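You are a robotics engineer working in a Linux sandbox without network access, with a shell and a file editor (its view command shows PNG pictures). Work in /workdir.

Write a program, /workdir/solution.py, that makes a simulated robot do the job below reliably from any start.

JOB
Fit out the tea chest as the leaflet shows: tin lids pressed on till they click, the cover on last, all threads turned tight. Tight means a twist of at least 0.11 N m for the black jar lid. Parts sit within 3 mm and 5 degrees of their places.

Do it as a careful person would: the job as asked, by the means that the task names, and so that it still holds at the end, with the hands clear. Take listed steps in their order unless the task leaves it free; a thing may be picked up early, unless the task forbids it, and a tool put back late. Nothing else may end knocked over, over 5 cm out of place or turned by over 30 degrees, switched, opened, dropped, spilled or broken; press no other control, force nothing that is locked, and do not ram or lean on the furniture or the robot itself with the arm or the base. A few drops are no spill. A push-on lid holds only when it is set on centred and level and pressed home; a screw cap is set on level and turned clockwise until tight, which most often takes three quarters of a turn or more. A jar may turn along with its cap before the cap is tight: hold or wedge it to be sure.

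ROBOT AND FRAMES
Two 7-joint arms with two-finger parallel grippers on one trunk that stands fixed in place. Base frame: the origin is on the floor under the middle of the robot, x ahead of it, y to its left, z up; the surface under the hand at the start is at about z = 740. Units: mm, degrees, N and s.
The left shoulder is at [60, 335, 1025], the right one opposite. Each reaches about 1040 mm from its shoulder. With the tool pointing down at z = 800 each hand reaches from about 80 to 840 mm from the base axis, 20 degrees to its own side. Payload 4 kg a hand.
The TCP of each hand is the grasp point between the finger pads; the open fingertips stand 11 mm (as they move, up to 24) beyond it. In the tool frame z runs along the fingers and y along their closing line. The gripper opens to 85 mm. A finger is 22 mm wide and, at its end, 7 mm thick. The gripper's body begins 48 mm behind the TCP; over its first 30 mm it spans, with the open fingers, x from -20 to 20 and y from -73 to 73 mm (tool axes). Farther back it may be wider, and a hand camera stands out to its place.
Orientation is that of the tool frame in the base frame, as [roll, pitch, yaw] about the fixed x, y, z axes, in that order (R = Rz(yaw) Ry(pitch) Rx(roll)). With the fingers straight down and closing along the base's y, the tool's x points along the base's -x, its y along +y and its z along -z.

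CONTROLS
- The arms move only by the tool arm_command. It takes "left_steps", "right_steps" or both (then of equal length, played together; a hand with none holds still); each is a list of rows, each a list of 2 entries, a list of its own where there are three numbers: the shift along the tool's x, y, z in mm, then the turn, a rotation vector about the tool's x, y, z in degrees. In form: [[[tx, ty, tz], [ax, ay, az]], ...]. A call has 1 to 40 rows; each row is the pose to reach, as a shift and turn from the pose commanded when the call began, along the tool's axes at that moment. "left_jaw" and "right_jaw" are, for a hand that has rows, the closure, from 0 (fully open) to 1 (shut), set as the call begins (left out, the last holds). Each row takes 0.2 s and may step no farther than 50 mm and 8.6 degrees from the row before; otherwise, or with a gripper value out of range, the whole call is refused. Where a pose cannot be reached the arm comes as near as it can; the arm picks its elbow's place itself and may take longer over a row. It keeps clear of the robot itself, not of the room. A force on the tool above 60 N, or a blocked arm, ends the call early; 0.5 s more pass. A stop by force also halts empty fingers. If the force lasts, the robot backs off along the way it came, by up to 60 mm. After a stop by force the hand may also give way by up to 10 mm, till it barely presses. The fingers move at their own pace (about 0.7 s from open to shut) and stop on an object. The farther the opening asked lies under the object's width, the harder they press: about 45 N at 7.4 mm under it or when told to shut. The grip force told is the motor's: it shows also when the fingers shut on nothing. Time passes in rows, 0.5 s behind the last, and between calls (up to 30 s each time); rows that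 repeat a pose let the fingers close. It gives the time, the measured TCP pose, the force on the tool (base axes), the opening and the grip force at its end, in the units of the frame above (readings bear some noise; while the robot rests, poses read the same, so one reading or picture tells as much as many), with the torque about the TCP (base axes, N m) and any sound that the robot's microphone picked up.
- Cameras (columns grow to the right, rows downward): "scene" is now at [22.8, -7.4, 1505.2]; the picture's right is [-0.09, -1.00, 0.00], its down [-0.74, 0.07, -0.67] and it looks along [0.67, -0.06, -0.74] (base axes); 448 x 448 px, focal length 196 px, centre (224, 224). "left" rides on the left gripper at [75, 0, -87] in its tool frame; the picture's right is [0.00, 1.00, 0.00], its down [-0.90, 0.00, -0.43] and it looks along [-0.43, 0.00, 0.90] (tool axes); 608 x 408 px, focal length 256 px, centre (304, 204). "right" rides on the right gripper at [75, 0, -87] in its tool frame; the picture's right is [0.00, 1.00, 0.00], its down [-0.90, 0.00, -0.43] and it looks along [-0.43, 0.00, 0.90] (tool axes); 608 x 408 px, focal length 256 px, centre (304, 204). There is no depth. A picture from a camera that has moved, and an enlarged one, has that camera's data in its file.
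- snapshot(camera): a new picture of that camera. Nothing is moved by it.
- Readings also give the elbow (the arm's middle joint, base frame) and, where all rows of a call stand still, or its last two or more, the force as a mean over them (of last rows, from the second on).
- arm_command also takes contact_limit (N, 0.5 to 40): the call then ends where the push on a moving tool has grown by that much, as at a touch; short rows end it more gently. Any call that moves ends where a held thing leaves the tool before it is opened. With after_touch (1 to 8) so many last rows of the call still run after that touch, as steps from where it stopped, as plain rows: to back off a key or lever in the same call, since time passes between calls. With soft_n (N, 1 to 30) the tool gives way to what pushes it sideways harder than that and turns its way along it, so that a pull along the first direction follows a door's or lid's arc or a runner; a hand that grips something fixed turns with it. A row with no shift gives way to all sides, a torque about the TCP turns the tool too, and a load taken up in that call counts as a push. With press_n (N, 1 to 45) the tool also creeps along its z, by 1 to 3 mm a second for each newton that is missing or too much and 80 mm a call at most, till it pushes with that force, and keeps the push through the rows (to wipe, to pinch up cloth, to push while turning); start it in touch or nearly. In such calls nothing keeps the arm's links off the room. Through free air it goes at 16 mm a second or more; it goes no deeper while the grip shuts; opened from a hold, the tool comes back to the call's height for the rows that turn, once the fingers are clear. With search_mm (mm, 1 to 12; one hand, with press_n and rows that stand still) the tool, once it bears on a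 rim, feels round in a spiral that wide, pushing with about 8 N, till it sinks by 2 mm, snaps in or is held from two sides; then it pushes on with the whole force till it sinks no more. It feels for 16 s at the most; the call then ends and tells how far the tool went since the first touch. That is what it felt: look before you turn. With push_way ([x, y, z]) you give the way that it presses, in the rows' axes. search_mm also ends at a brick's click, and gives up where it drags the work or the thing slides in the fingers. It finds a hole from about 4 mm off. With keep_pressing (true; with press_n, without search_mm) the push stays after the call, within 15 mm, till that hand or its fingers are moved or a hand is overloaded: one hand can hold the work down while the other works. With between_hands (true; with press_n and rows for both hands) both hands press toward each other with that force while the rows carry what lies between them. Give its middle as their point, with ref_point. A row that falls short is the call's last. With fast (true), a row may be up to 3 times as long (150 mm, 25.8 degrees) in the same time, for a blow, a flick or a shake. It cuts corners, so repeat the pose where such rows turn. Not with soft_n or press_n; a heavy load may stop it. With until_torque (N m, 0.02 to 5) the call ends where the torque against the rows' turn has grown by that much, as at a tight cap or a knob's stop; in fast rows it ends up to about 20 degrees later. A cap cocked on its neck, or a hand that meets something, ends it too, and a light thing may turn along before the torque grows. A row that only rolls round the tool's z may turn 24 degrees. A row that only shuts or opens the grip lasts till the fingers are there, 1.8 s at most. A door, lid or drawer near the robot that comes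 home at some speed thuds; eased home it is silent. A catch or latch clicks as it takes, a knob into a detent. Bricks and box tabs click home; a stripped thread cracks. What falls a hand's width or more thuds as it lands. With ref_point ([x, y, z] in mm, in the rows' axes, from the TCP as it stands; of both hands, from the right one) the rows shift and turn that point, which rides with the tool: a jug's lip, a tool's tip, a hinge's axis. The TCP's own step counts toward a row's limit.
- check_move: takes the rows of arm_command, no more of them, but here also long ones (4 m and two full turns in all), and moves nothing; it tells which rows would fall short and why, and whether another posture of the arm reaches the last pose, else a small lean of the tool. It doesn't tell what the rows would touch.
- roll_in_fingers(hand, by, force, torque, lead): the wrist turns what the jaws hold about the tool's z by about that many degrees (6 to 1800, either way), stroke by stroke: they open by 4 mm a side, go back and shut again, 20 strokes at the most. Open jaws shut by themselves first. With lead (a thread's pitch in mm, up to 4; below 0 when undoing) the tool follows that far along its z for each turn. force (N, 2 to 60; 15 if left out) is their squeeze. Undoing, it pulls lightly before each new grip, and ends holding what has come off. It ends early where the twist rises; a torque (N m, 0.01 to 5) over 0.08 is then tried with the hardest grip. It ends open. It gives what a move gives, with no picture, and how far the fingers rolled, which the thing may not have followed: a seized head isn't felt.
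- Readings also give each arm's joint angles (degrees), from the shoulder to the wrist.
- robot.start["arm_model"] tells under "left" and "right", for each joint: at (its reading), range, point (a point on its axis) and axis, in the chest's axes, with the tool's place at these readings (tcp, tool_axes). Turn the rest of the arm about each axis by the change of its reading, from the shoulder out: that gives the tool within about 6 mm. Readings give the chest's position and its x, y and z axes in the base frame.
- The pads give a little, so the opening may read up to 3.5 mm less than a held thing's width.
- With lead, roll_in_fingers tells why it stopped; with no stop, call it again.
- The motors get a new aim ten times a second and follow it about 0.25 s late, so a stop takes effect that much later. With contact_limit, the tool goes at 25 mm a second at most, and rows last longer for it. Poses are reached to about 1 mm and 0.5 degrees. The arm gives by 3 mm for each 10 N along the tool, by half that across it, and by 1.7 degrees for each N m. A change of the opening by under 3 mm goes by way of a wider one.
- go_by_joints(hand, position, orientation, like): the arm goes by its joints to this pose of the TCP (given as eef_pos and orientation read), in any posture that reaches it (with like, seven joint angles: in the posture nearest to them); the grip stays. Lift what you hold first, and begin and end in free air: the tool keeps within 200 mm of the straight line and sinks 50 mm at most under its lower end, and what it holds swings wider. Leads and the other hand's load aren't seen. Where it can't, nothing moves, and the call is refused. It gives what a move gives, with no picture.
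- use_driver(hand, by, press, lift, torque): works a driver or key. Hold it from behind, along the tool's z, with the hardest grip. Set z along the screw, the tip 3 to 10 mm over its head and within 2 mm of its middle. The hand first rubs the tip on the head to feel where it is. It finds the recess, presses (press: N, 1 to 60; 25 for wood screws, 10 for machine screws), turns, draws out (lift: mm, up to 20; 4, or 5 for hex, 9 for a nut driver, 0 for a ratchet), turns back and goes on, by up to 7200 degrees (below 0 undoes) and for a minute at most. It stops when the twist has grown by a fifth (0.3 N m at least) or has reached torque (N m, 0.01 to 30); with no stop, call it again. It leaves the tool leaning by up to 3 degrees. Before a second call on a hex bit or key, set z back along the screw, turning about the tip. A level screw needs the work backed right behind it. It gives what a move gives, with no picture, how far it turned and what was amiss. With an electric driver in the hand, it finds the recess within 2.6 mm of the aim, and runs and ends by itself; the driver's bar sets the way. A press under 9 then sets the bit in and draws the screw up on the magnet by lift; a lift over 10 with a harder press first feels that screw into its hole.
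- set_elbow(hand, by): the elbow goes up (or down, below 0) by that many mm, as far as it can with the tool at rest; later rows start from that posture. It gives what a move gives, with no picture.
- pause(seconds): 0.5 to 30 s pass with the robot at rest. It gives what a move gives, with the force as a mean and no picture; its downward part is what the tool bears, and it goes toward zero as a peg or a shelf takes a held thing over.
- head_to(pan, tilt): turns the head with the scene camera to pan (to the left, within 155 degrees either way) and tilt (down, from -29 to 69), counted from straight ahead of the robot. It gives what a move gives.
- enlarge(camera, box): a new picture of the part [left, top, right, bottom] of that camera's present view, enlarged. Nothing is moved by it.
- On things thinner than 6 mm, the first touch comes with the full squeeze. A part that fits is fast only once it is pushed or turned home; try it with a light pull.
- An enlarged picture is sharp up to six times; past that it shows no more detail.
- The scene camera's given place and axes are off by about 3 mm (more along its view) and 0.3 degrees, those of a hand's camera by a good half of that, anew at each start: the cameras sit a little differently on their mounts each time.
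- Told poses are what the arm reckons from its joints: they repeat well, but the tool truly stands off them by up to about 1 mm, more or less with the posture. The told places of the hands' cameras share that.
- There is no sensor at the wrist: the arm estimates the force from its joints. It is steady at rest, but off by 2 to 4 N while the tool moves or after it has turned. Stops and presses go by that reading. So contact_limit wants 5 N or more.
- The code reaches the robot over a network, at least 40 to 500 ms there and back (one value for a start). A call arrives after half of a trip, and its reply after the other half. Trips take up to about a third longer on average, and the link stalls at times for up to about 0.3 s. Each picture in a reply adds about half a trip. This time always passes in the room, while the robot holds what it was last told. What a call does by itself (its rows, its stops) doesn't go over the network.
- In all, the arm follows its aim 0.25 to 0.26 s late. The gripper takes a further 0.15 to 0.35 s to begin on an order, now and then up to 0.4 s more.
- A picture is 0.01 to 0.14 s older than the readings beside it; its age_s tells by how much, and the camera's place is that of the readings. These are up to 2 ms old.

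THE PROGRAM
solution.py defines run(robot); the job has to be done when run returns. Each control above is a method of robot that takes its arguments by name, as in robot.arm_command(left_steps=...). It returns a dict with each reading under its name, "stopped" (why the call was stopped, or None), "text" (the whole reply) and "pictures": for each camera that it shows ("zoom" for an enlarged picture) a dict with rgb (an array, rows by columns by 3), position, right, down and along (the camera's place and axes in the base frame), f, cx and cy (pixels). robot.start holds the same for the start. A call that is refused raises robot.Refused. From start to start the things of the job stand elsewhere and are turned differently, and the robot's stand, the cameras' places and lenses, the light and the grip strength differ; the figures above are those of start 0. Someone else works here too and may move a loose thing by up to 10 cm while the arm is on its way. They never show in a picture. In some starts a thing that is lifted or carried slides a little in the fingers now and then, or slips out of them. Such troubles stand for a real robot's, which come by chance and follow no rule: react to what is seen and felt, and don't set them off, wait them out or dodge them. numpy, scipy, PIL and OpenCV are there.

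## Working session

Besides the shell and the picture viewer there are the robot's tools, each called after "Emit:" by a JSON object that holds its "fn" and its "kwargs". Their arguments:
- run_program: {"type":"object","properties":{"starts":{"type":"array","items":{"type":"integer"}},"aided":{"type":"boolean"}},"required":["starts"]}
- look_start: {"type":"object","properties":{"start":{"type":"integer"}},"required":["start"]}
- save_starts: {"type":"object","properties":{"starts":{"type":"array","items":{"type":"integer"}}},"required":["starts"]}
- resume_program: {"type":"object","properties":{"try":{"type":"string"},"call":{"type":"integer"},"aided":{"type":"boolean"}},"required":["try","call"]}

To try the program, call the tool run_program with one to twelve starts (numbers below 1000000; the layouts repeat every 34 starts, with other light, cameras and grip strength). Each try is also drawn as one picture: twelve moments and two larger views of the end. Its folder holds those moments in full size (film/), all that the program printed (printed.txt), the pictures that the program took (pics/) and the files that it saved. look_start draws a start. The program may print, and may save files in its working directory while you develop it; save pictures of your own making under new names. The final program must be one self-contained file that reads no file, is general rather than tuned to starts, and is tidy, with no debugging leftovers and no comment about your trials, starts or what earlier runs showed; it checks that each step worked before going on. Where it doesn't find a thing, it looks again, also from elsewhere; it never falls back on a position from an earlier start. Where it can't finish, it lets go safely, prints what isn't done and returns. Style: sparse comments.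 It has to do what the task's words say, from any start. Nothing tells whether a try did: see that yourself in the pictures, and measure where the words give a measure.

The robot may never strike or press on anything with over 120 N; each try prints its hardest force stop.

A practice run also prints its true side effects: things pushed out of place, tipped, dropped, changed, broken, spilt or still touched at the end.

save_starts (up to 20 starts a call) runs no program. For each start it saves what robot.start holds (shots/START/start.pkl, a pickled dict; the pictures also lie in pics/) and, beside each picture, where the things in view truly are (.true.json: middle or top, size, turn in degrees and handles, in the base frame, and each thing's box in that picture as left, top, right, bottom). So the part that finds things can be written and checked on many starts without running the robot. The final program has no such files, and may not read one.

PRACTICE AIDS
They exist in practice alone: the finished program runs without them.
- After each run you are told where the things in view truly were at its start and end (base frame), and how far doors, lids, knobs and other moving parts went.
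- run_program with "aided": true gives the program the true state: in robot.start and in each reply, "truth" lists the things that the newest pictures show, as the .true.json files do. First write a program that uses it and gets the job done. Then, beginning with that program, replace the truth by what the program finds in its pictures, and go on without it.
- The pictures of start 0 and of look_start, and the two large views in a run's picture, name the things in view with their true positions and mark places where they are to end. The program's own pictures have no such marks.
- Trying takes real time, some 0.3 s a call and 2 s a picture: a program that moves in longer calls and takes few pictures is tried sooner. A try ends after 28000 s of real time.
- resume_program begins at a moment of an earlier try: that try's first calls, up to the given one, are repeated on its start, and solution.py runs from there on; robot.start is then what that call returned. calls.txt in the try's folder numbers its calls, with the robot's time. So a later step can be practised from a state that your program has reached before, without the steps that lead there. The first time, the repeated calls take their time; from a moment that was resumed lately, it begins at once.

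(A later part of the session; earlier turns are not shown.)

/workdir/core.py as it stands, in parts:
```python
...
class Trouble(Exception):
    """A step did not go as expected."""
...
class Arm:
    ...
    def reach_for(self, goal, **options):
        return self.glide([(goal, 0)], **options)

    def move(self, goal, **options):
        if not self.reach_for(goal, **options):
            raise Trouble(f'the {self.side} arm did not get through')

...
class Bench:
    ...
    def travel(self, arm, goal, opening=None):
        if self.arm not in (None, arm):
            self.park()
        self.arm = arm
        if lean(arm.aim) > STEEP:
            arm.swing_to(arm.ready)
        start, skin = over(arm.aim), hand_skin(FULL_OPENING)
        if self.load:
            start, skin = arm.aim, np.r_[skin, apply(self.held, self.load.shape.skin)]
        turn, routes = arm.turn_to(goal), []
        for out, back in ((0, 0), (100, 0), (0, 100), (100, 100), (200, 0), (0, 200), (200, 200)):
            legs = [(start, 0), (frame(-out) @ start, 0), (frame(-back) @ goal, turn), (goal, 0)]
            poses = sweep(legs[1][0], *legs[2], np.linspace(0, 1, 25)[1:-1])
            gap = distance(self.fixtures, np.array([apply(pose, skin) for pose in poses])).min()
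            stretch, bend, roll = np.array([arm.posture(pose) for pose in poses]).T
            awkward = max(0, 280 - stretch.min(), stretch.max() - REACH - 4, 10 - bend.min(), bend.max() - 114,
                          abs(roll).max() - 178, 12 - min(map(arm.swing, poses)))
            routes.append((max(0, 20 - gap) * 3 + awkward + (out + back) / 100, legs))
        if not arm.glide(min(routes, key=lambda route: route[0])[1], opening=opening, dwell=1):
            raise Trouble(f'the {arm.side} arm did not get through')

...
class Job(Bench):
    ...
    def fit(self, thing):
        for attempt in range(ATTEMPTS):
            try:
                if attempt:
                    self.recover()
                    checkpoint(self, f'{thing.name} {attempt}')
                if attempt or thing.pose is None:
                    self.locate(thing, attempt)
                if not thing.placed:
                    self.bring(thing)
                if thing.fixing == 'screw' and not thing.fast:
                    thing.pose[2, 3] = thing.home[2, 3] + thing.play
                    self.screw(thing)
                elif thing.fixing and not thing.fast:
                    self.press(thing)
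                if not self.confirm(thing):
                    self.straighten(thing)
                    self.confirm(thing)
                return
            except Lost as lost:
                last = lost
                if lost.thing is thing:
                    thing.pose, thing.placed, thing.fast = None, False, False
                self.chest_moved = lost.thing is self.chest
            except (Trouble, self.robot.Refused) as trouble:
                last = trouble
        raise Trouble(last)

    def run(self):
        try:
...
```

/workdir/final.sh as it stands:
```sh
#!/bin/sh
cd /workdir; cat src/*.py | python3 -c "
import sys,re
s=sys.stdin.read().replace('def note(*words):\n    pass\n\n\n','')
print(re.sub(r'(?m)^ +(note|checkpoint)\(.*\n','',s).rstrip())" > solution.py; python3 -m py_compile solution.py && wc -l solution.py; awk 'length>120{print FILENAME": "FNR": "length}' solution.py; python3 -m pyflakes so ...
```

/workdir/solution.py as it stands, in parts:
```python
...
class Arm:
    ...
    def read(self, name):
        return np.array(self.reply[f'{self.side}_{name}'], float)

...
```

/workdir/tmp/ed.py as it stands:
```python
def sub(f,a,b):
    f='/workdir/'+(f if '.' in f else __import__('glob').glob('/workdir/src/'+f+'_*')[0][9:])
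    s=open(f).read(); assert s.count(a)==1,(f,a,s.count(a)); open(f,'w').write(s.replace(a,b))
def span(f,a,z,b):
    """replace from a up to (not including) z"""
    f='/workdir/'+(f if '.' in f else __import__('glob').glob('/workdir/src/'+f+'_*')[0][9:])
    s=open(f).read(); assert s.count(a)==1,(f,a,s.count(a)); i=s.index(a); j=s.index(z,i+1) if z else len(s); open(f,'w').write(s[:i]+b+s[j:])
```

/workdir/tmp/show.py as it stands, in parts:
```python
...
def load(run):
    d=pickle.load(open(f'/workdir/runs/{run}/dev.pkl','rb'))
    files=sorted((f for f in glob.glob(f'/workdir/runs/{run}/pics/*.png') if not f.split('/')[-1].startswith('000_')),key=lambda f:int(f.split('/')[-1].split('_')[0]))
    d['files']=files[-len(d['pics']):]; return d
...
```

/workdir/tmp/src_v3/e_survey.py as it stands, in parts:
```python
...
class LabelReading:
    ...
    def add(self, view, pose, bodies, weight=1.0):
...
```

```bash
cd /workdir && cat src/a_geom.py src/d_vision.py
```

```text
"""Fit out the tea chest as its leaflet shows.

The head camera finds the things roughly. The hand cameras then fit edge models
to each part, on the table and in the fingers, and to the place it goes to.
Lengths are in mm, angles in degrees, poses are 4 x 4 matrices.
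"""
import math
from contextlib import suppress
from dataclasses import dataclass, field, replace
from functools import cached_property, lru_cache, partial
from itertools import islice, product

import cv2
import numpy as np
from numpy.linalg import inv, norm
from scipy import ndimage
from scipy.spatial.transform import Rotation

TABLE = 740.0


class Trouble(Exception):
    """A step did not go as expected."""


class Lost(Trouble):
    def __init__(self, thing):
        super().__init__(f'the {thing.name} was not found')
        self.thing = thing


# ---------------------------------------------------------------- geometry

def wrap(angle, period=360):
    return (angle + period / 2) % period - period / 2


def rigid(rotation, position):
    pose = np.eye(4)
    pose[:3, :3], pose[:3, 3] = rotation, position
    return pose


def frame(x=0.0, y=0.0, z=0.0, yaw=0.0):
    c, s = math.cos(math.radians(yaw)), math.sin(math.radians(yaw))
    return rigid([[c, -s, 0], [s, c, 0], [0, 0, 1]], [x, y, z])


def twist(motion):
    """The pose for a shift and a rotation vector."""
    return rigid(Rotation.from_rotvec(motion[3:], degrees=True).as_matrix(), motion[:3])


def untwist(pose):
    return np.r_[pose[:3, 3], Rotation.from_matrix(pose[:3, :3]).as_rotvec(degrees=True)]


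def apply(pose, points):
    return np.asarray(points, float) @ pose[:3, :3].T + pose[:3, 3]


def raised(pose, height):
    return frame(z=height) @ pose


def heading(pose):
    return math.degrees(math.atan2(pose[1, 0] - pose[0, 1], pose[0, 0] + pose[1, 1]))


def bearing(vector):
    return math.degrees(math.atan2(vector[1], vector[0]))


def tilt(pose):
    return math.degrees(math.atan2(norm(pose[:2, 2]), pose[2, 2]))


def apart(a, b):
    return norm(a[:2, 3] - b[:2, 3])


def unit(vectors):
    return vectors / (norm(vectors, axis=-1, keepdims=True) + 1e-12)


def facing(direction):
    """A rotation that turns z along a direction."""
    return Rotation.from_euler('yz', [math.acos(unit(direction)[2]), math.radians(bearing(direction))]).as_matrix()


def grid(*axes):
    return np.stack(np.meshgrid(*axes, indexing='ij'), -1).reshape(-1, len(axes)).astype(float)


def circle(radius, z, count=72):
    angles = np.linspace(0, 2 * np.pi, count, endpoint=False)
    return np.c_[radius * np.cos(angles), radius * np.sin(angles), np.full(count, z)]


def oblong(a, b, z, radius=0.0):
    """The outline of a rectangle with half sides a, b and round corners, anticlockwise."""
    corners = np.array([[1, 1, 0], [-1, 1, 0], [-1, -1, 0], [1, -1, 0]]) * [a - radius, b - radius, 0]
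    each = 6 if radius else 1
    return np.repeat(corners, each, 0) + apply(frame(yaw=45 / each), circle(radius, z, 4 * each))


def beads(loop, spacing):
    """Points along a closed polyline, with the direction of travel at each."""
    legs = np.roll(loop, -1, 0) - loop
    points, ways = [], []
    for corner, leg in zip(loop, legs):
        length = norm(leg)
        if length > 0.5:
            count = max(5, int(length / spacing)) if length > 2 * spacing else 1
            points += [corner + leg * (k + 1) / (count + 1) for k in range(count)]
            ways += [leg / length] * count
    return np.array(points), np.array(ways)


@dataclass(frozen=True)
class Block:
    """An upright prism over a rounded rectangle with half sides a, b."""
    a: float
    b: float
    low: float
    high: float
    radius: float = 0.0
    x: float = 0.0
    y: float = 0.0

    def distance(self, points):
        u = abs(points[..., 0] - self.x) - self.a + self.radius
        v = abs(points[..., 1] - self.y) - self.b + self.radius
        side = np.hypot(u.clip(0), v.clip(0)) + np.maximum(u, v).clip(None, 0) - self.radius
        end = np.maximum(self.low - points[..., 2], points[..., 2] - self.high)
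        return np.hypot(side.clip(0), end.clip(0)) + np.maximum(side, end).clip(None, 0)

    def skin(self):
        outline = oblong(self.a, self.b, 0, self.radius)[::2 if self.radius else 1]
        if not self.radius:
            steps = np.linspace(0, 1, 2 + int(max(self.a, self.b) / 15), endpoint=False)
            outline = np.concatenate([outline + (np.roll(outline, 1, 0) - outline) * s for s in steps])
        levels = np.linspace(self.low, self.high, 2 + int((self.high - self.low) / 30))
        return np.concatenate([outline + [self.x, self.y, z] for z in levels])


def drum(radius, low, high):
    return Block(radius, radius, low, high, radius)


def walls(a, b, thickness, high):
    half = thickness / 2
    return [block for side in (-1, 1) for block in (Block(a, half, 0, high, y=side * (b - half)),
                                                    Block(half, b, 0, high, x=side * (a - half)))]


def distance(bodies, points):
    """How far each point is from the nearest of the bodies, given as (pose, blocks)."""
    least = np.full(points.shape[:-1], 999.0)
    for pose, blocks in bodies:
        local = apply(inv(pose), points)
        for block in blocks:
            least = np.minimum(least, block.distance(local))
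    return least


# ---------------------------------------------------------------- pictures and edge models

MOUNT = rigid(np.array([[0, 1, 0], [-.90259, 0, -.43051], [-.43051, 0, .90259]]).T, [75, 0, -87])


def camera_pose(picture):
    left, _, right = np.linalg.svd(np.array([picture[axis] for axis in ('right', 'down', 'along')], float).T)
    return rigid(left @ right, picture['position'])


def sample(image, pixels):
    return cv2.remap(image, np.float32(pixels), None, cv2.INTER_LINEAR, borderMode=cv2.BORDER_REPLICATE)


class View:
    """A picture, its camera's pose and, for a hand camera, the hand that shows in it."""

    def __init__(self, picture, pose=None, tool=None, opening=0.0):
        self.rgb = np.float32(picture['rgb'])
        self.pose = camera_pose(picture) if pose is None else pose
        self.eye = self.pose[:3, 3]
        self.focal = picture['f']
        self.centre = np.array([picture['cx'], picture['cy']]) - 0.5
        self.tool = tool
        self.hand = [] if tool is None else [(tool, gripper(opening)[3:] + [Block(20, 40, -80, -54)])]

    def project(self, points):
        local = (points - self.eye) @ self.pose[:3, :3]
        return self.centre + self.focal * local[..., :2] / local[..., 2:].clip(1)

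    def colours(self, pixels):
        return sample(self.rgb, pixels)

    def frames(self, points):
        pixels = self.project(points)
        return ((pixels > 2) & (pixels < np.array(self.rgb.shape[1::-1]) - 3)).all(-1)

    def sees(self, points, bodies=()):
        near = self.eye + unit(points - self.eye) * norm(points - self.eye, axis=1, keepdims=True).clip(0, 190)
        return self.frames(points) & unhidden(points, self.eye, bodies) & unhidden(near, self.eye, self.hand, 0.2)


def unhidden(points, eye, bodies, margin=1.5):
    rays = points[:, None] + unit(eye - points)[:, None] * np.arange(4, 190, 3.0)[:, None]
    return distance(bodies, rays).min(1) > margin


def edge_model(shape, eye):
    """The edges that show from an eye given in the shape's frame: points, directions, contrasts."""
    loops = [(loop, contrast) for loop, contrast in shape.loops
             if np.cross(loop[1] - loop[0], loop[2] - loop[1]) @ (eye - loop[0]) > 0]
    if shape.hull:
        points, contrast = shape.hull
        rays = (points - eye) @ facing(eye - points.mean(0))
        flat = rays[:, :2] / -rays[:, 2:]
        loops.append((points[cv2.convexHull(np.float32(flat * 1000), returnPoints=False).ravel()], contrast))
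    parts = [np.zeros((3, 0, 3))]
    for loop, contrast in loops:
        points, ways = beads(loop, 3.0)
        parts.append(np.stack([points, ways, np.tile(contrast, (len(points), 1))]))
    return np.concatenate(parts, 1)


def group_model(members, eye):
    """The same for several (pose, shape) that may hide each other."""
    parts = []
    for pose, shape in members:
        points, ways, contrasts = edge_model(shape, apply(inv(pose), eye))
        edges = np.stack([apply(pose, points), ways @ pose[:3, :3].T, contrasts])
        others = [(p, s.blocks) for p, s in members if p is not pose]
        parts.append(edges[:, unhidden(edges[0], eye, others) & unhidden(edges[0], eye, [(pose, shape.blocks)], -2.5)])
    return np.concatenate(parts, 1)


class Edges:
    """The edge strength in a picture, on lines across the edges of a model."""

    def __init__(self, view, points, ways, contrasts, reach):
        self.view, self.points = view, points
        self.pixels = view.project(points)
        along = unit(view.project(points + 0.1 * ways) - self.pixels)
        self.normals = np.c_[-along[:, 1], along[:, 0]]
        self.scale = view.focal / ((points - view.eye) @ view.pose[:3, 2])
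        pixel = 1 / np.median(self.scale)
        self.step = max(0.5 * pixel, 0.12)
        self.count = int(reach / self.step) + 2
        offsets = np.arange(-self.count - 6, self.count + 7) * self.step
        lines = self.pixels[:, None] + (self.normals * self.scale[:, None])[:, None] * offsets[:, None]
        profile = 12 + np.mean([view.colours(lines + k * along[:, None]) for k in range(-2, 3)], 0)
        level = ndimage.gaussian_filter1d(profile, 2.5 / self.step, axis=1, mode='nearest')
        drop = (-5 * ndimage.gaussian_filter1d(profile, 2, axis=1, order=1) / level)[:, 6:-6]
        self.strength = np.where(contrasts.any(1)[:, None], (drop * contrasts[:, None]).sum(2),
                                 0.6 * norm(drop, axis=2)).clip(0)

    def slopes(self, pivot):
        """How far each edge moves outward for each of the six motions of the pivot frame."""
        moved = [self.view.project(apply(pivot @ twist(0.1 * axis) @ inv(pivot), self.points)) for axis in np.eye(6)]
        return 10 * ((np.array(moved) - self.pixels) * self.normals).sum(2).T / self.scale[:, None]

    def support(self, pivot, motions):
        """The share of the model that lies on edges after each of the motions."""
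        votes = ndimage.maximum_filter1d(self.strength / (self.strength + 0.12), 1 + 2 * int(0.5 / self.step), 1)
        slopes, shares = self.slopes(pivot), []
        for batch in np.array_split(motions, 1 + len(motions) // 4000):
            cells = np.rint(batch @ slopes.T / self.step + self.count).astype(int).clip(0, 2 * self.count)
            shares.append(votes[np.arange(len(votes)), cells].mean(1))
        return np.concatenate(shares)

    def nearest(self, spread):
        """The offset and the strength of the best edge close to each point."""
        offsets = np.arange(-self.count, self.count + 1) * self.step
        strength = self.strength
        peaks = (strength[:, 1:-1] >= strength[:, :-2]) & (strength[:, 1:-1] >= strength[:, 2:])
        best = 1 + (peaks * strength[:, 1:-1] / (1 + (offsets[1:-1] / spread) ** 2)).argmax(1)
        rows = np.arange(len(best))
        before, peak, after = (strength[rows, best + k] for k in (-1, 0, 1))
        fraction = (0.5 * (after - before) / (2 * peak - before - after + 1e-9)).clip(-1, 1)
        return offsets[best] + fraction * self.step, peak * peaks[rows, best - 1]


@dataclass
class Match:
    pose: np.ndarray
    share: float = 0.0      # of the edge points in sight that lie on an edge
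    count: int = 0          # edge points in sight

    def __bool__(self):
        return bool(self.count >= 20 and self.share > 0.37 + 1.5 / math.sqrt(self.count))


def align(views, model, pose, pivot, search, doubt, bodies=()):
    """Move a model onto the edges in some views.

    The motions are those of the pivot frame: search gives the range to be tried
    for each of the six, doubt how far each may plausibly be off.
    """
    def place(motion):
        return pivot @ twist(motion) @ inv(pivot) @ pose

    def in_sight(at):
        models = {view: model(apply(inv(at), view.eye)) for view in views}
        models = {view: parts[:, view.sees(apply(at, parts[0]), bodies)] for view, parts in models.items()}
        return {view: parts for view, parts in models.items() if parts.shape[1] >= 12}

    def edges(at, models, reach):
        return [Edges(view, apply(at, points), ways @ at[:3, :3].T, contrasts, reach)
                for view, (points, ways, contrasts) in models.items()]

    models = in_sight(pose)
    if not models:
        return Match(pose)
    slopes = np.concatenate([lines.slopes(pivot) for lines in edges(pose, models, 1)])
    spans = abs(slopes).max(0) * search
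    trials = grid(*(np.linspace(-r, r, 1 + 2 * math.ceil(span)) for r, span in zip(search, spans)))
    wide = edges(pose, models, (abs(slopes) @ search).max() + 1)
    votes = np.mean([lines.support(pivot, trials) for lines in wide], 0)
    motion = trials[np.argmax(votes - 0.01 * norm(trials / np.maximum(search, 1), axis=1))]

    models = in_sight(place(motion))
    if not models:
        return Match(pose)
    stiffness = np.diag(1 / np.maximum(doubt, 1e-3) ** 2)
    grain = max(1.0, wide[0].step / 0.3)
    for spread in grain * np.array([1.0, 0.6, 0.4, 0.3]):
        near = edges(place(motion), models, 2.5 * spread)
        offsets, strength = np.concatenate([lines.nearest(2 * spread) for lines in near], 1)
        slopes, change = np.concatenate([lines.slopes(pivot) for lines in near]), np.zeros(6)
        for _ in range(4):
            misfit = offsets - slopes @ change
            weights = 6 * strength / (strength + 0.12) / (1 + (misfit / (0.6 * spread)) ** 2) ** 2
            change = np.linalg.solve(slopes.T * weights @ slopes + stiffness,
                                     slopes.T * weights @ offsets - stiffness @ motion)
        motion = motion + change
    hits = (abs(offsets - slopes @ change) < 0.5 * grain) & (strength > 0.05)
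    return Match(place(motion), hits.mean(), len(hits))


def match_level(view, members, pose, reach, turn, bodies):
    """Find a group of things within reach and turn of a pose, at its height and tilt."""
    found = align([view], lambda eye: group_model(members, eye), pose, frame(*pose[:3, 3], heading(pose)),
                  np.array([reach, reach, 0, 0, 0, turn]), np.array([reach, reach, 3, 0, 0, turn]), bodies)
    # A lens that is a little off makes things seem shifted along the camera's axis.
    axis = view.pose[:3, 2]
    found.pose = frame(*axis * (pose - found.pose)[2, 3] / axis[2]) @ found.pose
    return found


def finger_edges(opening):
    rows = []
    for side in (-1, 1):
        inner, outer = side * opening / 2, side * (opening / 2 + 6.8)
        rows += [([-10.6, inner, z], [0, 0, side]) for z in np.linspace(-22, 5, 14)]
        rows += [([x, inner, 11], [side, 0, 0]) for x in np.linspace(-7, 7, 10)]
        rows += [([11, outer, z], [0, 0, side]) for z in np.linspace(0, 7, 6)]
        rows += [([11, inner + side * y, 8], [0, 1, 0]) for y in np.linspace(1.9, 5.4, 6)]
    return np.array([(point, way, ANY) for point, way in rows], float).transpose(1, 0, 2)


class HandCamera:
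    """Gives views that are true to the arm's readings; the open fingers show how the camera sits."""

    def __init__(self, arm):
        self.arm, self.lens = arm, arm.robot.start['pictures'][arm.side]
        self.offset = arm.pose[:3, 3] - (camera_pose(self.lens) @ inv(MOUNT))[:3, 3]
        self.mount, self.trusted = MOUNT, False
        self.finger_views = [View(self.lens, MOUNT)]

    def calibrate(self):
        """Fit the fingers in one more picture, so that no one background can mislead."""
        edges, views = finger_edges(85.2), self.finger_views
        views.append(View(take(self.arm.robot, self.arm.side, box_round(views[0], edges[0] * [1, 1.2, 1], 3)), MOUNT))
        found = align(views, lambda eye: edges, np.eye(4), MOUNT,
                      np.array([5, 5, 9, 0, 0, 0]), np.array([3, 3, 5, 0, 0, 0]))
        if found.share > 0.7:
            self.mount = inv(found.pose) @ MOUNT
        self.trusted = found.share > 0.85 or len(views) > 4

    def look(self, points=None):
        """A view, enlarged on the points if any are given."""
        arm = self.arm
        if not self.trusted and arm.opening > FULL_OPENING - 0.5:
            self.calibrate()
        box = None if points is None else box_round(View(self.lens, arm.pose @ self.mount), points, 3.5)
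        picture = take(arm.robot, arm.side, box)
        tool = frame(*self.offset) @ camera_pose(picture) @ inv(MOUNT)
        return View(picture, tool @ self.mount, tool, arm.opening)


def box_round(view, points, zoom):
    """The part of a picture that holds the points, enlarged by zoom at the most."""
    size = np.array(view.rgb.shape[1::-1])
    pixels = view.project(points).clip(0, size)
    half = size / 2 * np.clip((np.ptp(pixels, axis=0) / size).max(), 1 / zoom, 1)
    middle = ((pixels.min(0) + pixels.max(0)) / 2).clip(half, size - half)
    return None if half[0] > 0.42 * size[0] else [int(v) for v in np.r_[middle - half, middle + half]]


def take(robot, camera, box=None):
    if box is None:
        return robot.snapshot(camera=camera)['pictures'][camera]
    return robot.enlarge(camera=camera, box=box)['pictures']['zoom']
```

```bash
cd /workdir && cat src/e_survey.py; ./final.sh; python3 - <<'E'
import re,ast,collections
s=open('/workdir/solution.py').read()
t=ast.parse(s)
names=set()
for n in ast.walk(t):
    if isinstance(n,(ast.FunctionDef,ast.ClassDef)): names.add(n.name)
    if isinstance(n,(ast.Import,ast.ImportFrom)): names|={a.asname or a.name for a in n.names}
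    if isinstance(n,ast.Name) and isinstance(n.ctx,ast.Store): names.add(n.id)
    if isinstance(n,ast.Attribute) and isinstance(n.ctx,ast.Store): names.add(n.attr)
    if isinstance(n,ast.arg): names.add(n.arg)
print([n for n in names if len(re.findall(r'\b'+n+r'\b',s))<2])
E
```

```text
# ---------------------------------------------------------------- finding things by their colours

SPOTS = grid(range(260, 1070, 6), range(-780, 780, 6), [TABLE]).reshape(135, 260, 3)


def panorama(robot):
    """The table as the head sees it, pieced together from enlarged pictures."""
    whole = View(take(robot, 'scene'))
    size = len(whole.rgb)
    pixels = whole.project(grid((280, 1120), (-760, 760), (TABLE, TABLE + 70))).clip(0, size)
    side = int(np.ptp(pixels[:, 0]) / 3)
    rows = min(3, math.ceil(np.ptp(pixels[:, 1]) / side))
    left, top = int(pixels[:, 0].min()), int(min(pixels[:, 1].min(), size - rows * side))
    tiles = [[take(robot, 'scene', [x, y, x + side, y + side]) for x in range(left, left + 3 * side, side)]
             for y in range(top, top + rows * side, side)]
    return View(dict(tiles[0][0], rgb=np.vstack([np.hstack([tile['rgb'] for tile in row]) for row in tiles])))


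def table_colour(view, rgb, bodies):
    """The table's colour all over a view, as a smooth fit."""
    size = np.array(rgb.shape[1::-1])

    def terms(pixels):
        u, v = (pixels / size - 0.5).T
        return np.stack([u * 0 + 1, u, v, u * u, u * v, v * v], 1)

    points = grid(range(300, 960, 14), range(-540, 540, 14), [TABLE])
    points = points[view.frames(points)]
    pixels = view.project(points[view.sees(points, bodies)])
    if len(pixels) < 20:
        raise Trouble('the table is not in sight')
    logs = np.log(sample(rgb, pixels[None])[0])
    fit = np.median(logs, 0)
    for limit in (0.12, 0.08, 0.06, 0.05):
        off = logs - fit
        bare = (np.ptp(off, axis=1) < limit) & (abs(off.mean(1)) < 4 * limit)
        rows = terms(pixels[bare])
        weights = np.linalg.solve(rows.T @ rows + np.diag([1e-6, .1, .1, .1, .1, .1]), rows.T @ logs[bare])
        fit = terms(pixels) @ weights
    coarse = terms(grid(np.arange(.5, 16), np.arange(.5, 16))[:, ::-1] / 16 * size) @ weights
    return cv2.resize(np.float32(np.exp(coarse)).reshape(16, 16, 3), tuple(size))


def within(values, limits, softness):
    return (0.5 + np.minimum(values - limits[0], limits[1] - values) / softness).clip(0, 1)


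class Survey:
    """Finds things in a view by laying their patches of paint over it."""

    def __init__(self, view, bodies=()):
        self.view = view
        rgb = cv2.GaussianBlur(view.rgb, (0, 0), 0.9) + 2
        red, green, blue = cv2.split(rgb / table_colour(view, rgb, bodies))
        brightness = (red + green + blue) / 3
        saturation = np.hypot(red - green, green - blue) / brightness
        hue = np.degrees(np.arctan2(green - blue, red - green))
        self.maps = {}
        for paint, (hues, saturations, brightnesses) in PAINTS.items():
            middle = sum(hues) / 2
            self.maps[paint] = cv2.GaussianBlur(
                within(middle + wrap(hue - middle), hues, 5) * within(brightness, brightnesses, 0.3 * brightness)
                * within(saturation, saturations, 0.03 + 0.2 * saturation), (0, 0), 1)
        for pose, blocks in view.hand:
            for block in blocks:
                self.explain(apply(pose, block.skin()))
        self.plain = {paint: image.copy() for paint, image in self.maps.items()}

    def explain(self, points):
        """Leave the outline round the points out of further searches."""
        outline = cv2.convexHull(np.int32(self.view.project(points)))
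        for paint, image in self.maps.items():
            cv2.fillConvexPoly(image, outline, 0.7 if paint == 'table' else 0.15)

    def rate(self, shape, places):
        """How well the shape fits at each (x, y, yaw), from 0 to 1."""
        rating = np.ones(len(places))
        for yaw in np.unique(places[:, 2]):
            rows = places[:, 2] == yaw
            pose = frame(z=TABLE + shape.foot, yaw=yaw)
            for patch in shape.patches:
                points = apply(pose, patch.points) + (places[rows] * [1, 1, 0])[:, None]
                facing = ((self.view.eye - points) * (patch.normals @ pose[:3, :3].T)).sum(2) > 0
                shown = abs(patch.absent - sample(self.maps[patch.paint], self.view.project(points)))
                rating[rows] *= (shown * facing * self.view.frames(points)).sum(1) / facing.sum(1).clip(1)
        return np.sqrt(rating)

    def fill(self, shape, clouds):
        """How well the outline of each cloud of points fits round the shape's paints, from 0 to 1."""
        ways = circle(1, 0, 16) @ facing(self.view.eye - clouds.mean((0, 1))).T
        corners = np.take_along_axis(clouds, (clouds @ ways.T).argmax(1)[..., None], 1)
        legs = np.roll(corners, -1, 1) - corners
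        outward = unit(ways + np.roll(ways, -1, 0))
        weights = np.tile(norm(np.cross(legs, np.cross(ways[0], ways[4])), axis=2), 3)
        rim = np.concatenate([corners + share * legs for share in (1 / 6, 3 / 6, 5 / 6)], 1)
        outward = np.tile(outward, (3, 1))

        def shown(points, paints):
            pixels = self.view.project(points)
            return np.average(np.max([sample(self.plain[paint], pixels) for paint in paints], 0), 1, weights)

        own = {patch.paint for patch in shape.patches} - {'table'} | ({'grey'} if shape.label else set())
        inside = shown(rim - 2.5 * outward, own) + shown((rim + clouds.mean(1)[:, None]) / 2, own) / 2
        return (inside + shown(rim - 4 * outward, [shape.coat])) / 2.5 * (1 - shown(rim + 3 * outward, [shape.coat]))

    def share(self, paint_map, height, width):
        """How much of a paint shows round each of the spots."""
        points = SPOTS + [0, 0, height]
        shown = sample(paint_map, self.view.project(points)) * self.view.frames(points)
        return ndimage.uniform_filter(shown, math.ceil(width / 6), mode='nearest')

    def table_top(self):
        """Which of the spots lie on the table."""
        regions = ndimage.label(self.share(self.maps['table'], 0, 40) > 0.7)[0]
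        bare = np.uint8(regions == 1 + np.bincount(regions.ravel(), minlength=2)[1:].argmax())
        if bare.any():
            cv2.fillConvexPoly(bare, cv2.convexHull(cv2.findNonZero(bare)), 1)
        return ndimage.binary_erosion(bare)

    def find(self, shape, area):
        """The pose in an area where a shape fits best, and how well it does."""
        points = shape.patches[0].points
        share = self.share(self.maps[shape.paint], shape.foot + points[:, 2].mean(), np.ptp(points[:, 0]))
        spots = SPOTS[area & (share > 0.12)][:, :2]
        if not len(spots):
            return None, 0.0
        places = np.concatenate([np.c_[spots, np.full(len(spots), yaw)] for yaw in range(0, shape.period or 1, 9)])
        near = grid(*[np.linspace(-4, 4, 7)] * 2, np.linspace(-6, 6, 9) if shape.period else [0])
        places = (places[np.argsort(-self.rate(shape, places))[:6], None] + near).reshape(-1, 3)
        rating = self.rate(shape, places)
        best = places[rating.argmax()]
        x, y, yaw = places[(rating >= 0.98 * rating.max()) & (norm(places - best, axis=1) < 8)].mean(0)
        return frame(x, y, TABLE + shape.foot, yaw), rating.max()


def tumbled(surveys, shape, spot, bodies):
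    """Poses of a shape's middle near a spot, at any tilt, in which it fills the outline of its paints."""
    random = np.random.default_rng(0)
    hull = shape.hull[0][::1 + len(shape.hull[0]) // 64] - shape.middle

    def rate(turns, places):
        points = hull @ turns.as_matrix().transpose(0, 2, 1)
        places[:, 2] = places[:, 2].clip(TABLE - points[..., 2].min(1), TABLE + 130)
        fills = [survey.fill(shape, points + places[:, None]) for survey in surveys]
        return np.prod(fills, 0) ** (1 / len(surveys)) * (distance(bodies, places + [0, 0, 6]) > 0)

    turns, places = Rotation.random(6000, random), spot + random.normal(0, 12 + shape.radius / 4, (6000, 3))
    if shape is COVER:      # too flat to fall over
        turns = Rotation.from_euler('xyz', random.normal(0, [0.2, 0.2, 9], (6000, 3)))
    best = np.argsort(-rate(turns, places))[:40]
    for spread in np.geomspace(12, 1, 24):
        best = np.repeat(best, 25)
        steps = random.normal(0, spread, (1000, 6)) * np.tile(np.linspace(0, 1, 25), 40)[:, None]
        turns = turns[best] * Rotation.from_rotvec(steps[:, 3:] / [max(25, *hull[:, 1]), shape.radius, shape.radius])
        places = places[best] + steps[:, :3]
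        rating = rate(turns, places)
        best = rating.reshape(40, 25).argmax(1) + np.arange(0, 1000, 25)
    poses = []
    for k in best[np.argsort(-rating[best])]:
        pose = rigid(turns[k].as_matrix(), places[k])
        if rating[k] > 0.33 and all(apart(pose, p) > 8 or abs(pose[:3, 2] @ p[:3, 2]) < 0.97 for p in poses):
            poses.append(pose)
    return poses[:4]


def match_fallen(views, shape, middles, bodies):
    """The best match of a shape at any of these poses of its middle, any way up."""
    flips = [(0, 0)] + [(180, 0)] * (shape is not COVER) + [(90, 0), (-90, 0), (0, 90), (0, -90)] * (shape is JAR)
    angle = 100 / shape.radius
    search = np.array([shape.radius / 10, 2, shape.height / 8,
                       16 if shape.foot else 5, angle, angle * bool(shape.period)])
    model = partial(group_model, [(frame(), replace(shape, loops=shape.loops + shape.marks))])
    slack, best = np.array([1, 1, 1, 0, 0, 0]), Match(None)
    least = 0.55 if shape.height > 20 else 0.76
    for middle, flip in product(middles, flips):
        pose = middle @ twist([0, 0, 0, *flip, 0]) @ frame(*-shape.middle)
        for share in (1, 0.6):
            pose = align(views, model, pose, pose @ frame(*shape.middle), share * search, 2 * search, bodies).pose
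        checks = [align([view], model, pose, frame(), slack, slack, bodies) for view in views]
        count = sum(check.count for check in checks)
        found = Match(pose, sum(check.share * check.count for check in checks) / max(1, count), count)
        clear = distance(bodies, apply(pose, shape.middle) + [0, 0, 5]) > 0
        if clear and found.count * (found.share - least) > best.count * (best.share - least):
            best = found
    return best


def rested(shape, pose):
    """The pose put right where it is nearly upright, or nearly on the table."""
    if tilt(pose) < 4:
        pose = frame(*apply(pose, shape.middle) - shape.middle, heading(pose))
    for level in (TABLE, TABLE + shape.foot):
        if shape.underside(pose) < level + 4:
            return raised(pose, level - shape.underside(pose))
    return pose


class LabelReading:
    """Gathers from several views which way a label faces, as a turn from its thing's -y."""

    def __init__(self, label):
        points, ways = beads(label.outline, 1.5)
        self.columns = points[:, None] + np.outer(label.heights + label.beside, [0, 0, 1])
        self.normals = np.cross(ways, [0, 0, 1])
        self.turns = np.arange(0, 360, label.step)
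        angles = np.degrees(np.arctan2(points[:, 0], -points[:, 1]))
        self.covers = abs(wrap(angles - self.turns[:, None])) < label.half_angle
        self.votes = np.zeros(len(self.turns))

    def add(self, view, pose, bodies, weight=1.0):
        columns, normals = apply(pose, self.columns), self.normals @ pose[:3, :3].T
        sight = view.eye - columns[:, 0]
        seen = ((unit(sight) * normals).sum(1) > 0.15) & ((unit(sight * [1, 1, 0]) * normals).sum(1) > 0.35)
        for points in columns.transpose(1, 0, 2):
            seen &= view.sees(points, bodies)
        logs = np.log(8 + sample(cv2.GaussianBlur(view.rgb, (0, 0), 0.8), view.project(columns)))
        contrast = (logs[:, :2].mean(1) - logs[:, 2:].mean(1)).max(1)
        self.votes += self.covers @ (weight * seen * ((contrast - 0.35) / 0.2).clip(-1, 1))

    @property
    def likely(self):
        return self.votes > self.votes.max() - 1.5

    @property
    def way(self):
        best = self.turns[self.votes.argmax()]
        return best + (wrap(self.turns[self.likely] - best).mean() if self.sure else 0)

    @property
    def sure(self):
        return abs(wrap(self.turns[self.likely] - self.turns[self.votes.argmax()])).max() < 7

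    def worth(self, direction):
        """How much a look from a direction in the thing's frame would tell."""
        return self.covers[self.likely].var(0) @ (self.normals @ direction).clip(0) ** 3


1905 solution.py
['__bool__']
```

```bash
cd /workdir && head -c 900 runs/032_start51/calls.txt; echo; cut -d' ' -f4- runs/030_start53/calls.txt | cut -c1-50 | sed 's/[0-9.]\+/N/g' | sort | uniq -c | sort -rn | head -20; cat runs/032_start51/printed.txt; grep -h "#[0-9]" runs/030_start53/log.txt | grep -i -E "left the|leaves|thud|slip" | cut -c1-330 | head; df -h /workdir | tail -1
```

```text
1 3.8 s arm_command
2 7.7 s arm_command
3 7.8 s snapshot
4 8.0 s enlarge
5 8.2 s enlarge
6 8.4 s enlarge
7 8.6 s enlarge
8 8.7 s enlarge
9 8.9 s enlarge
10 22.6 s arm_command
11 22.7 s enlarge
12 28.1 s arm_command
13 28.2 s enlarge
14 29.9 s arm_command
15 32.8 s arm_command
16 32.9 s snapshot
17 34.3 s arm_command
18 34.4 s snapshot
19 37.1 s arm_command
20 37.2 s snapshot
21 40.4 s arm_command
22 40.5 s snapshot
23 40.8 s snapshot
24 42.9 s arm_command
25 43.0 s snapshot
26 44.4 s arm_command
27 48.8 s arm_command
28 50.3 s arm_command
29 52.0 s arm_command
30 53.8 s arm_command
31 53.9 s enlarge
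32 54.5 s enlarge
33 57.5 s arm_command
34 57.6 s enlarge
35 59.2 s arm_command
36 62.1 s arm_command
37 62.2 s enlarge
38 63.6 s arm_command
39 63.7 s enlarge
40 66.2 s arm_command
41 66.4 s enlarge
42 69.9 s arm_command
43 70.0 s enlarge
44 70.3 s snapshot
45 72.5 s arm_command
46 72.6 s sn
    348 arm_command
    221 enlarge
     94 snapshot
      2 go_by_joints
      1 roll_in_fingers
  #416 t785.1 l  22  [735.8, 121.5, 902.5] F [-0.9, 1.6, 0.1] w 13.9 0.0 q [9, 71, -18, 40, 25] stopped in row 10 (left hand): the held thing left the tool; the commanded pose is now the measured one
  #443 t864.0 l  8  [756.6, 156.1, 903.8] F [0.1, 0.3, -1.4] w 13.6 0.1 q [25, 40, -20, 74, -6] stopped in row 8 (left hand): the held thing left the tool; the commanded pose is now the measured one
  #570 t1252.8 l  15  [531.9, 149.5, 905.4] F [0.4, 0.9, -0.2] w 13.6 0.1 q [15, 93, 0, 51, -49] stopped in row 11 (left hand): the held thing left the tool; the commanded pose is now the measured one
/dev/vda        252G  6.7G   75G   9% /
```

```bash
cd /workdir/tmp && python3 - <<'E'
import pickle
d=pickle.load(open('/workdir/runs/030_start53/dev.pkl','rb'))
print({str(c[2].get('stopped')) for c in d['calls'] if isinstance(c[2],dict)})
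from ed import *
sub('a','''# ---------------------------------------------------------------- geometry
''','''class Halted(Trouble):
    def __init__(self, arm):
        super().__init__(f'the {arm.side} arm did not get through ({arm.reply["stopped"] or "out of reach"})')


# ---------------------------------------------------------------- geometry
''')
sub('c','''        if not self.reach_for(goal, **options):
            raise Trouble(f'the {self.side} arm did not get through')''','''        if not self.reach_for(goal, **options):
            raise Halted(self)''')
sub('c','''            raise Trouble(f'the {self.side} arm did not get through')''','''            raise Halted(self)''')
sub('g','''raise Trouble(f'the {arm.side} arm did not get through')''','''raise Halted(arm)''')
sub('h','''                last = trouble
        raise Trouble(last)
''','''                last = trouble
            print(f'Trouble with the {thing.name}: {last}.')
        raise Trouble(f'the {thing.name} could not be fitted')
''')
E
cd ..; ./final.sh
```

```text
{'stopped in row 11 (left hand): the held thing left the tool; the commanded pose is now the measured one', "stopped in row 19 (right hand): the force on the tool changed by as much as was asked; the commanded pose now lies on the row's line, as far along as the tool got", "stopped in row 19 (left hand): the force on the tool changed by as much as was asked; the commanded pose now lies on the row's line, as far along as the tool got", "stopped in row 17 (left hand): the force on the tool changed by as much as was asked; the commanded pose now lies on the row's line, as far along as the tool got", "stopped in row 7 (left hand): the force on the tool changed by as much as was asked; the commanded pose now lies on the row's line, as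 far along as the tool got", "stopped in row 9 (right hand): the force on the tool changed by as much as was asked; the commanded pose now lies on the row's line, as far along as the tool got", "stopped in row 8 (right hand): the force on the tool changed by as much as was asked; the commanded pose now lies on the row's line, as far along as the tool got", "stopped in row 14 (left hand): the force on the tool changed by as much as was asked; the commanded pose now lies on the row's line, as far along as the tool got", "stopped in row 18 (right hand): the force on the tool changed by as much as was asked; the commanded pose now lies on the row's line, as far along as the tool got", 'stopped in row 8 (left hand): the held thing left the tool; the commanded pose is now the measured one', "stopped in row 21 (left hand): the force on the tool changed by as much as was asked; the commanded pose now lies on the row's line, as far along as the tool got", 'the twist at the wrist rose to the torque asked for', 'stopped in row 10 (left hand): the held thing left the tool; the commanded pose is now the measured one', "stopped in row 9 (left hand): the force on the tool changed by as much as was asked; the commanded pose now lies on the row's line, as far along as the tool got", 'None', "stopped in row 13 (left hand): the force on the tool changed by as much as was asked; the commanded pose now lies on the row's line, as far along as the tool got", "stopped in row 8 (left hand): the force on the tool changed by as much as was asked; the commanded pose now lies on the row's line, as far along as the tool got"}
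1911 solution.py
```

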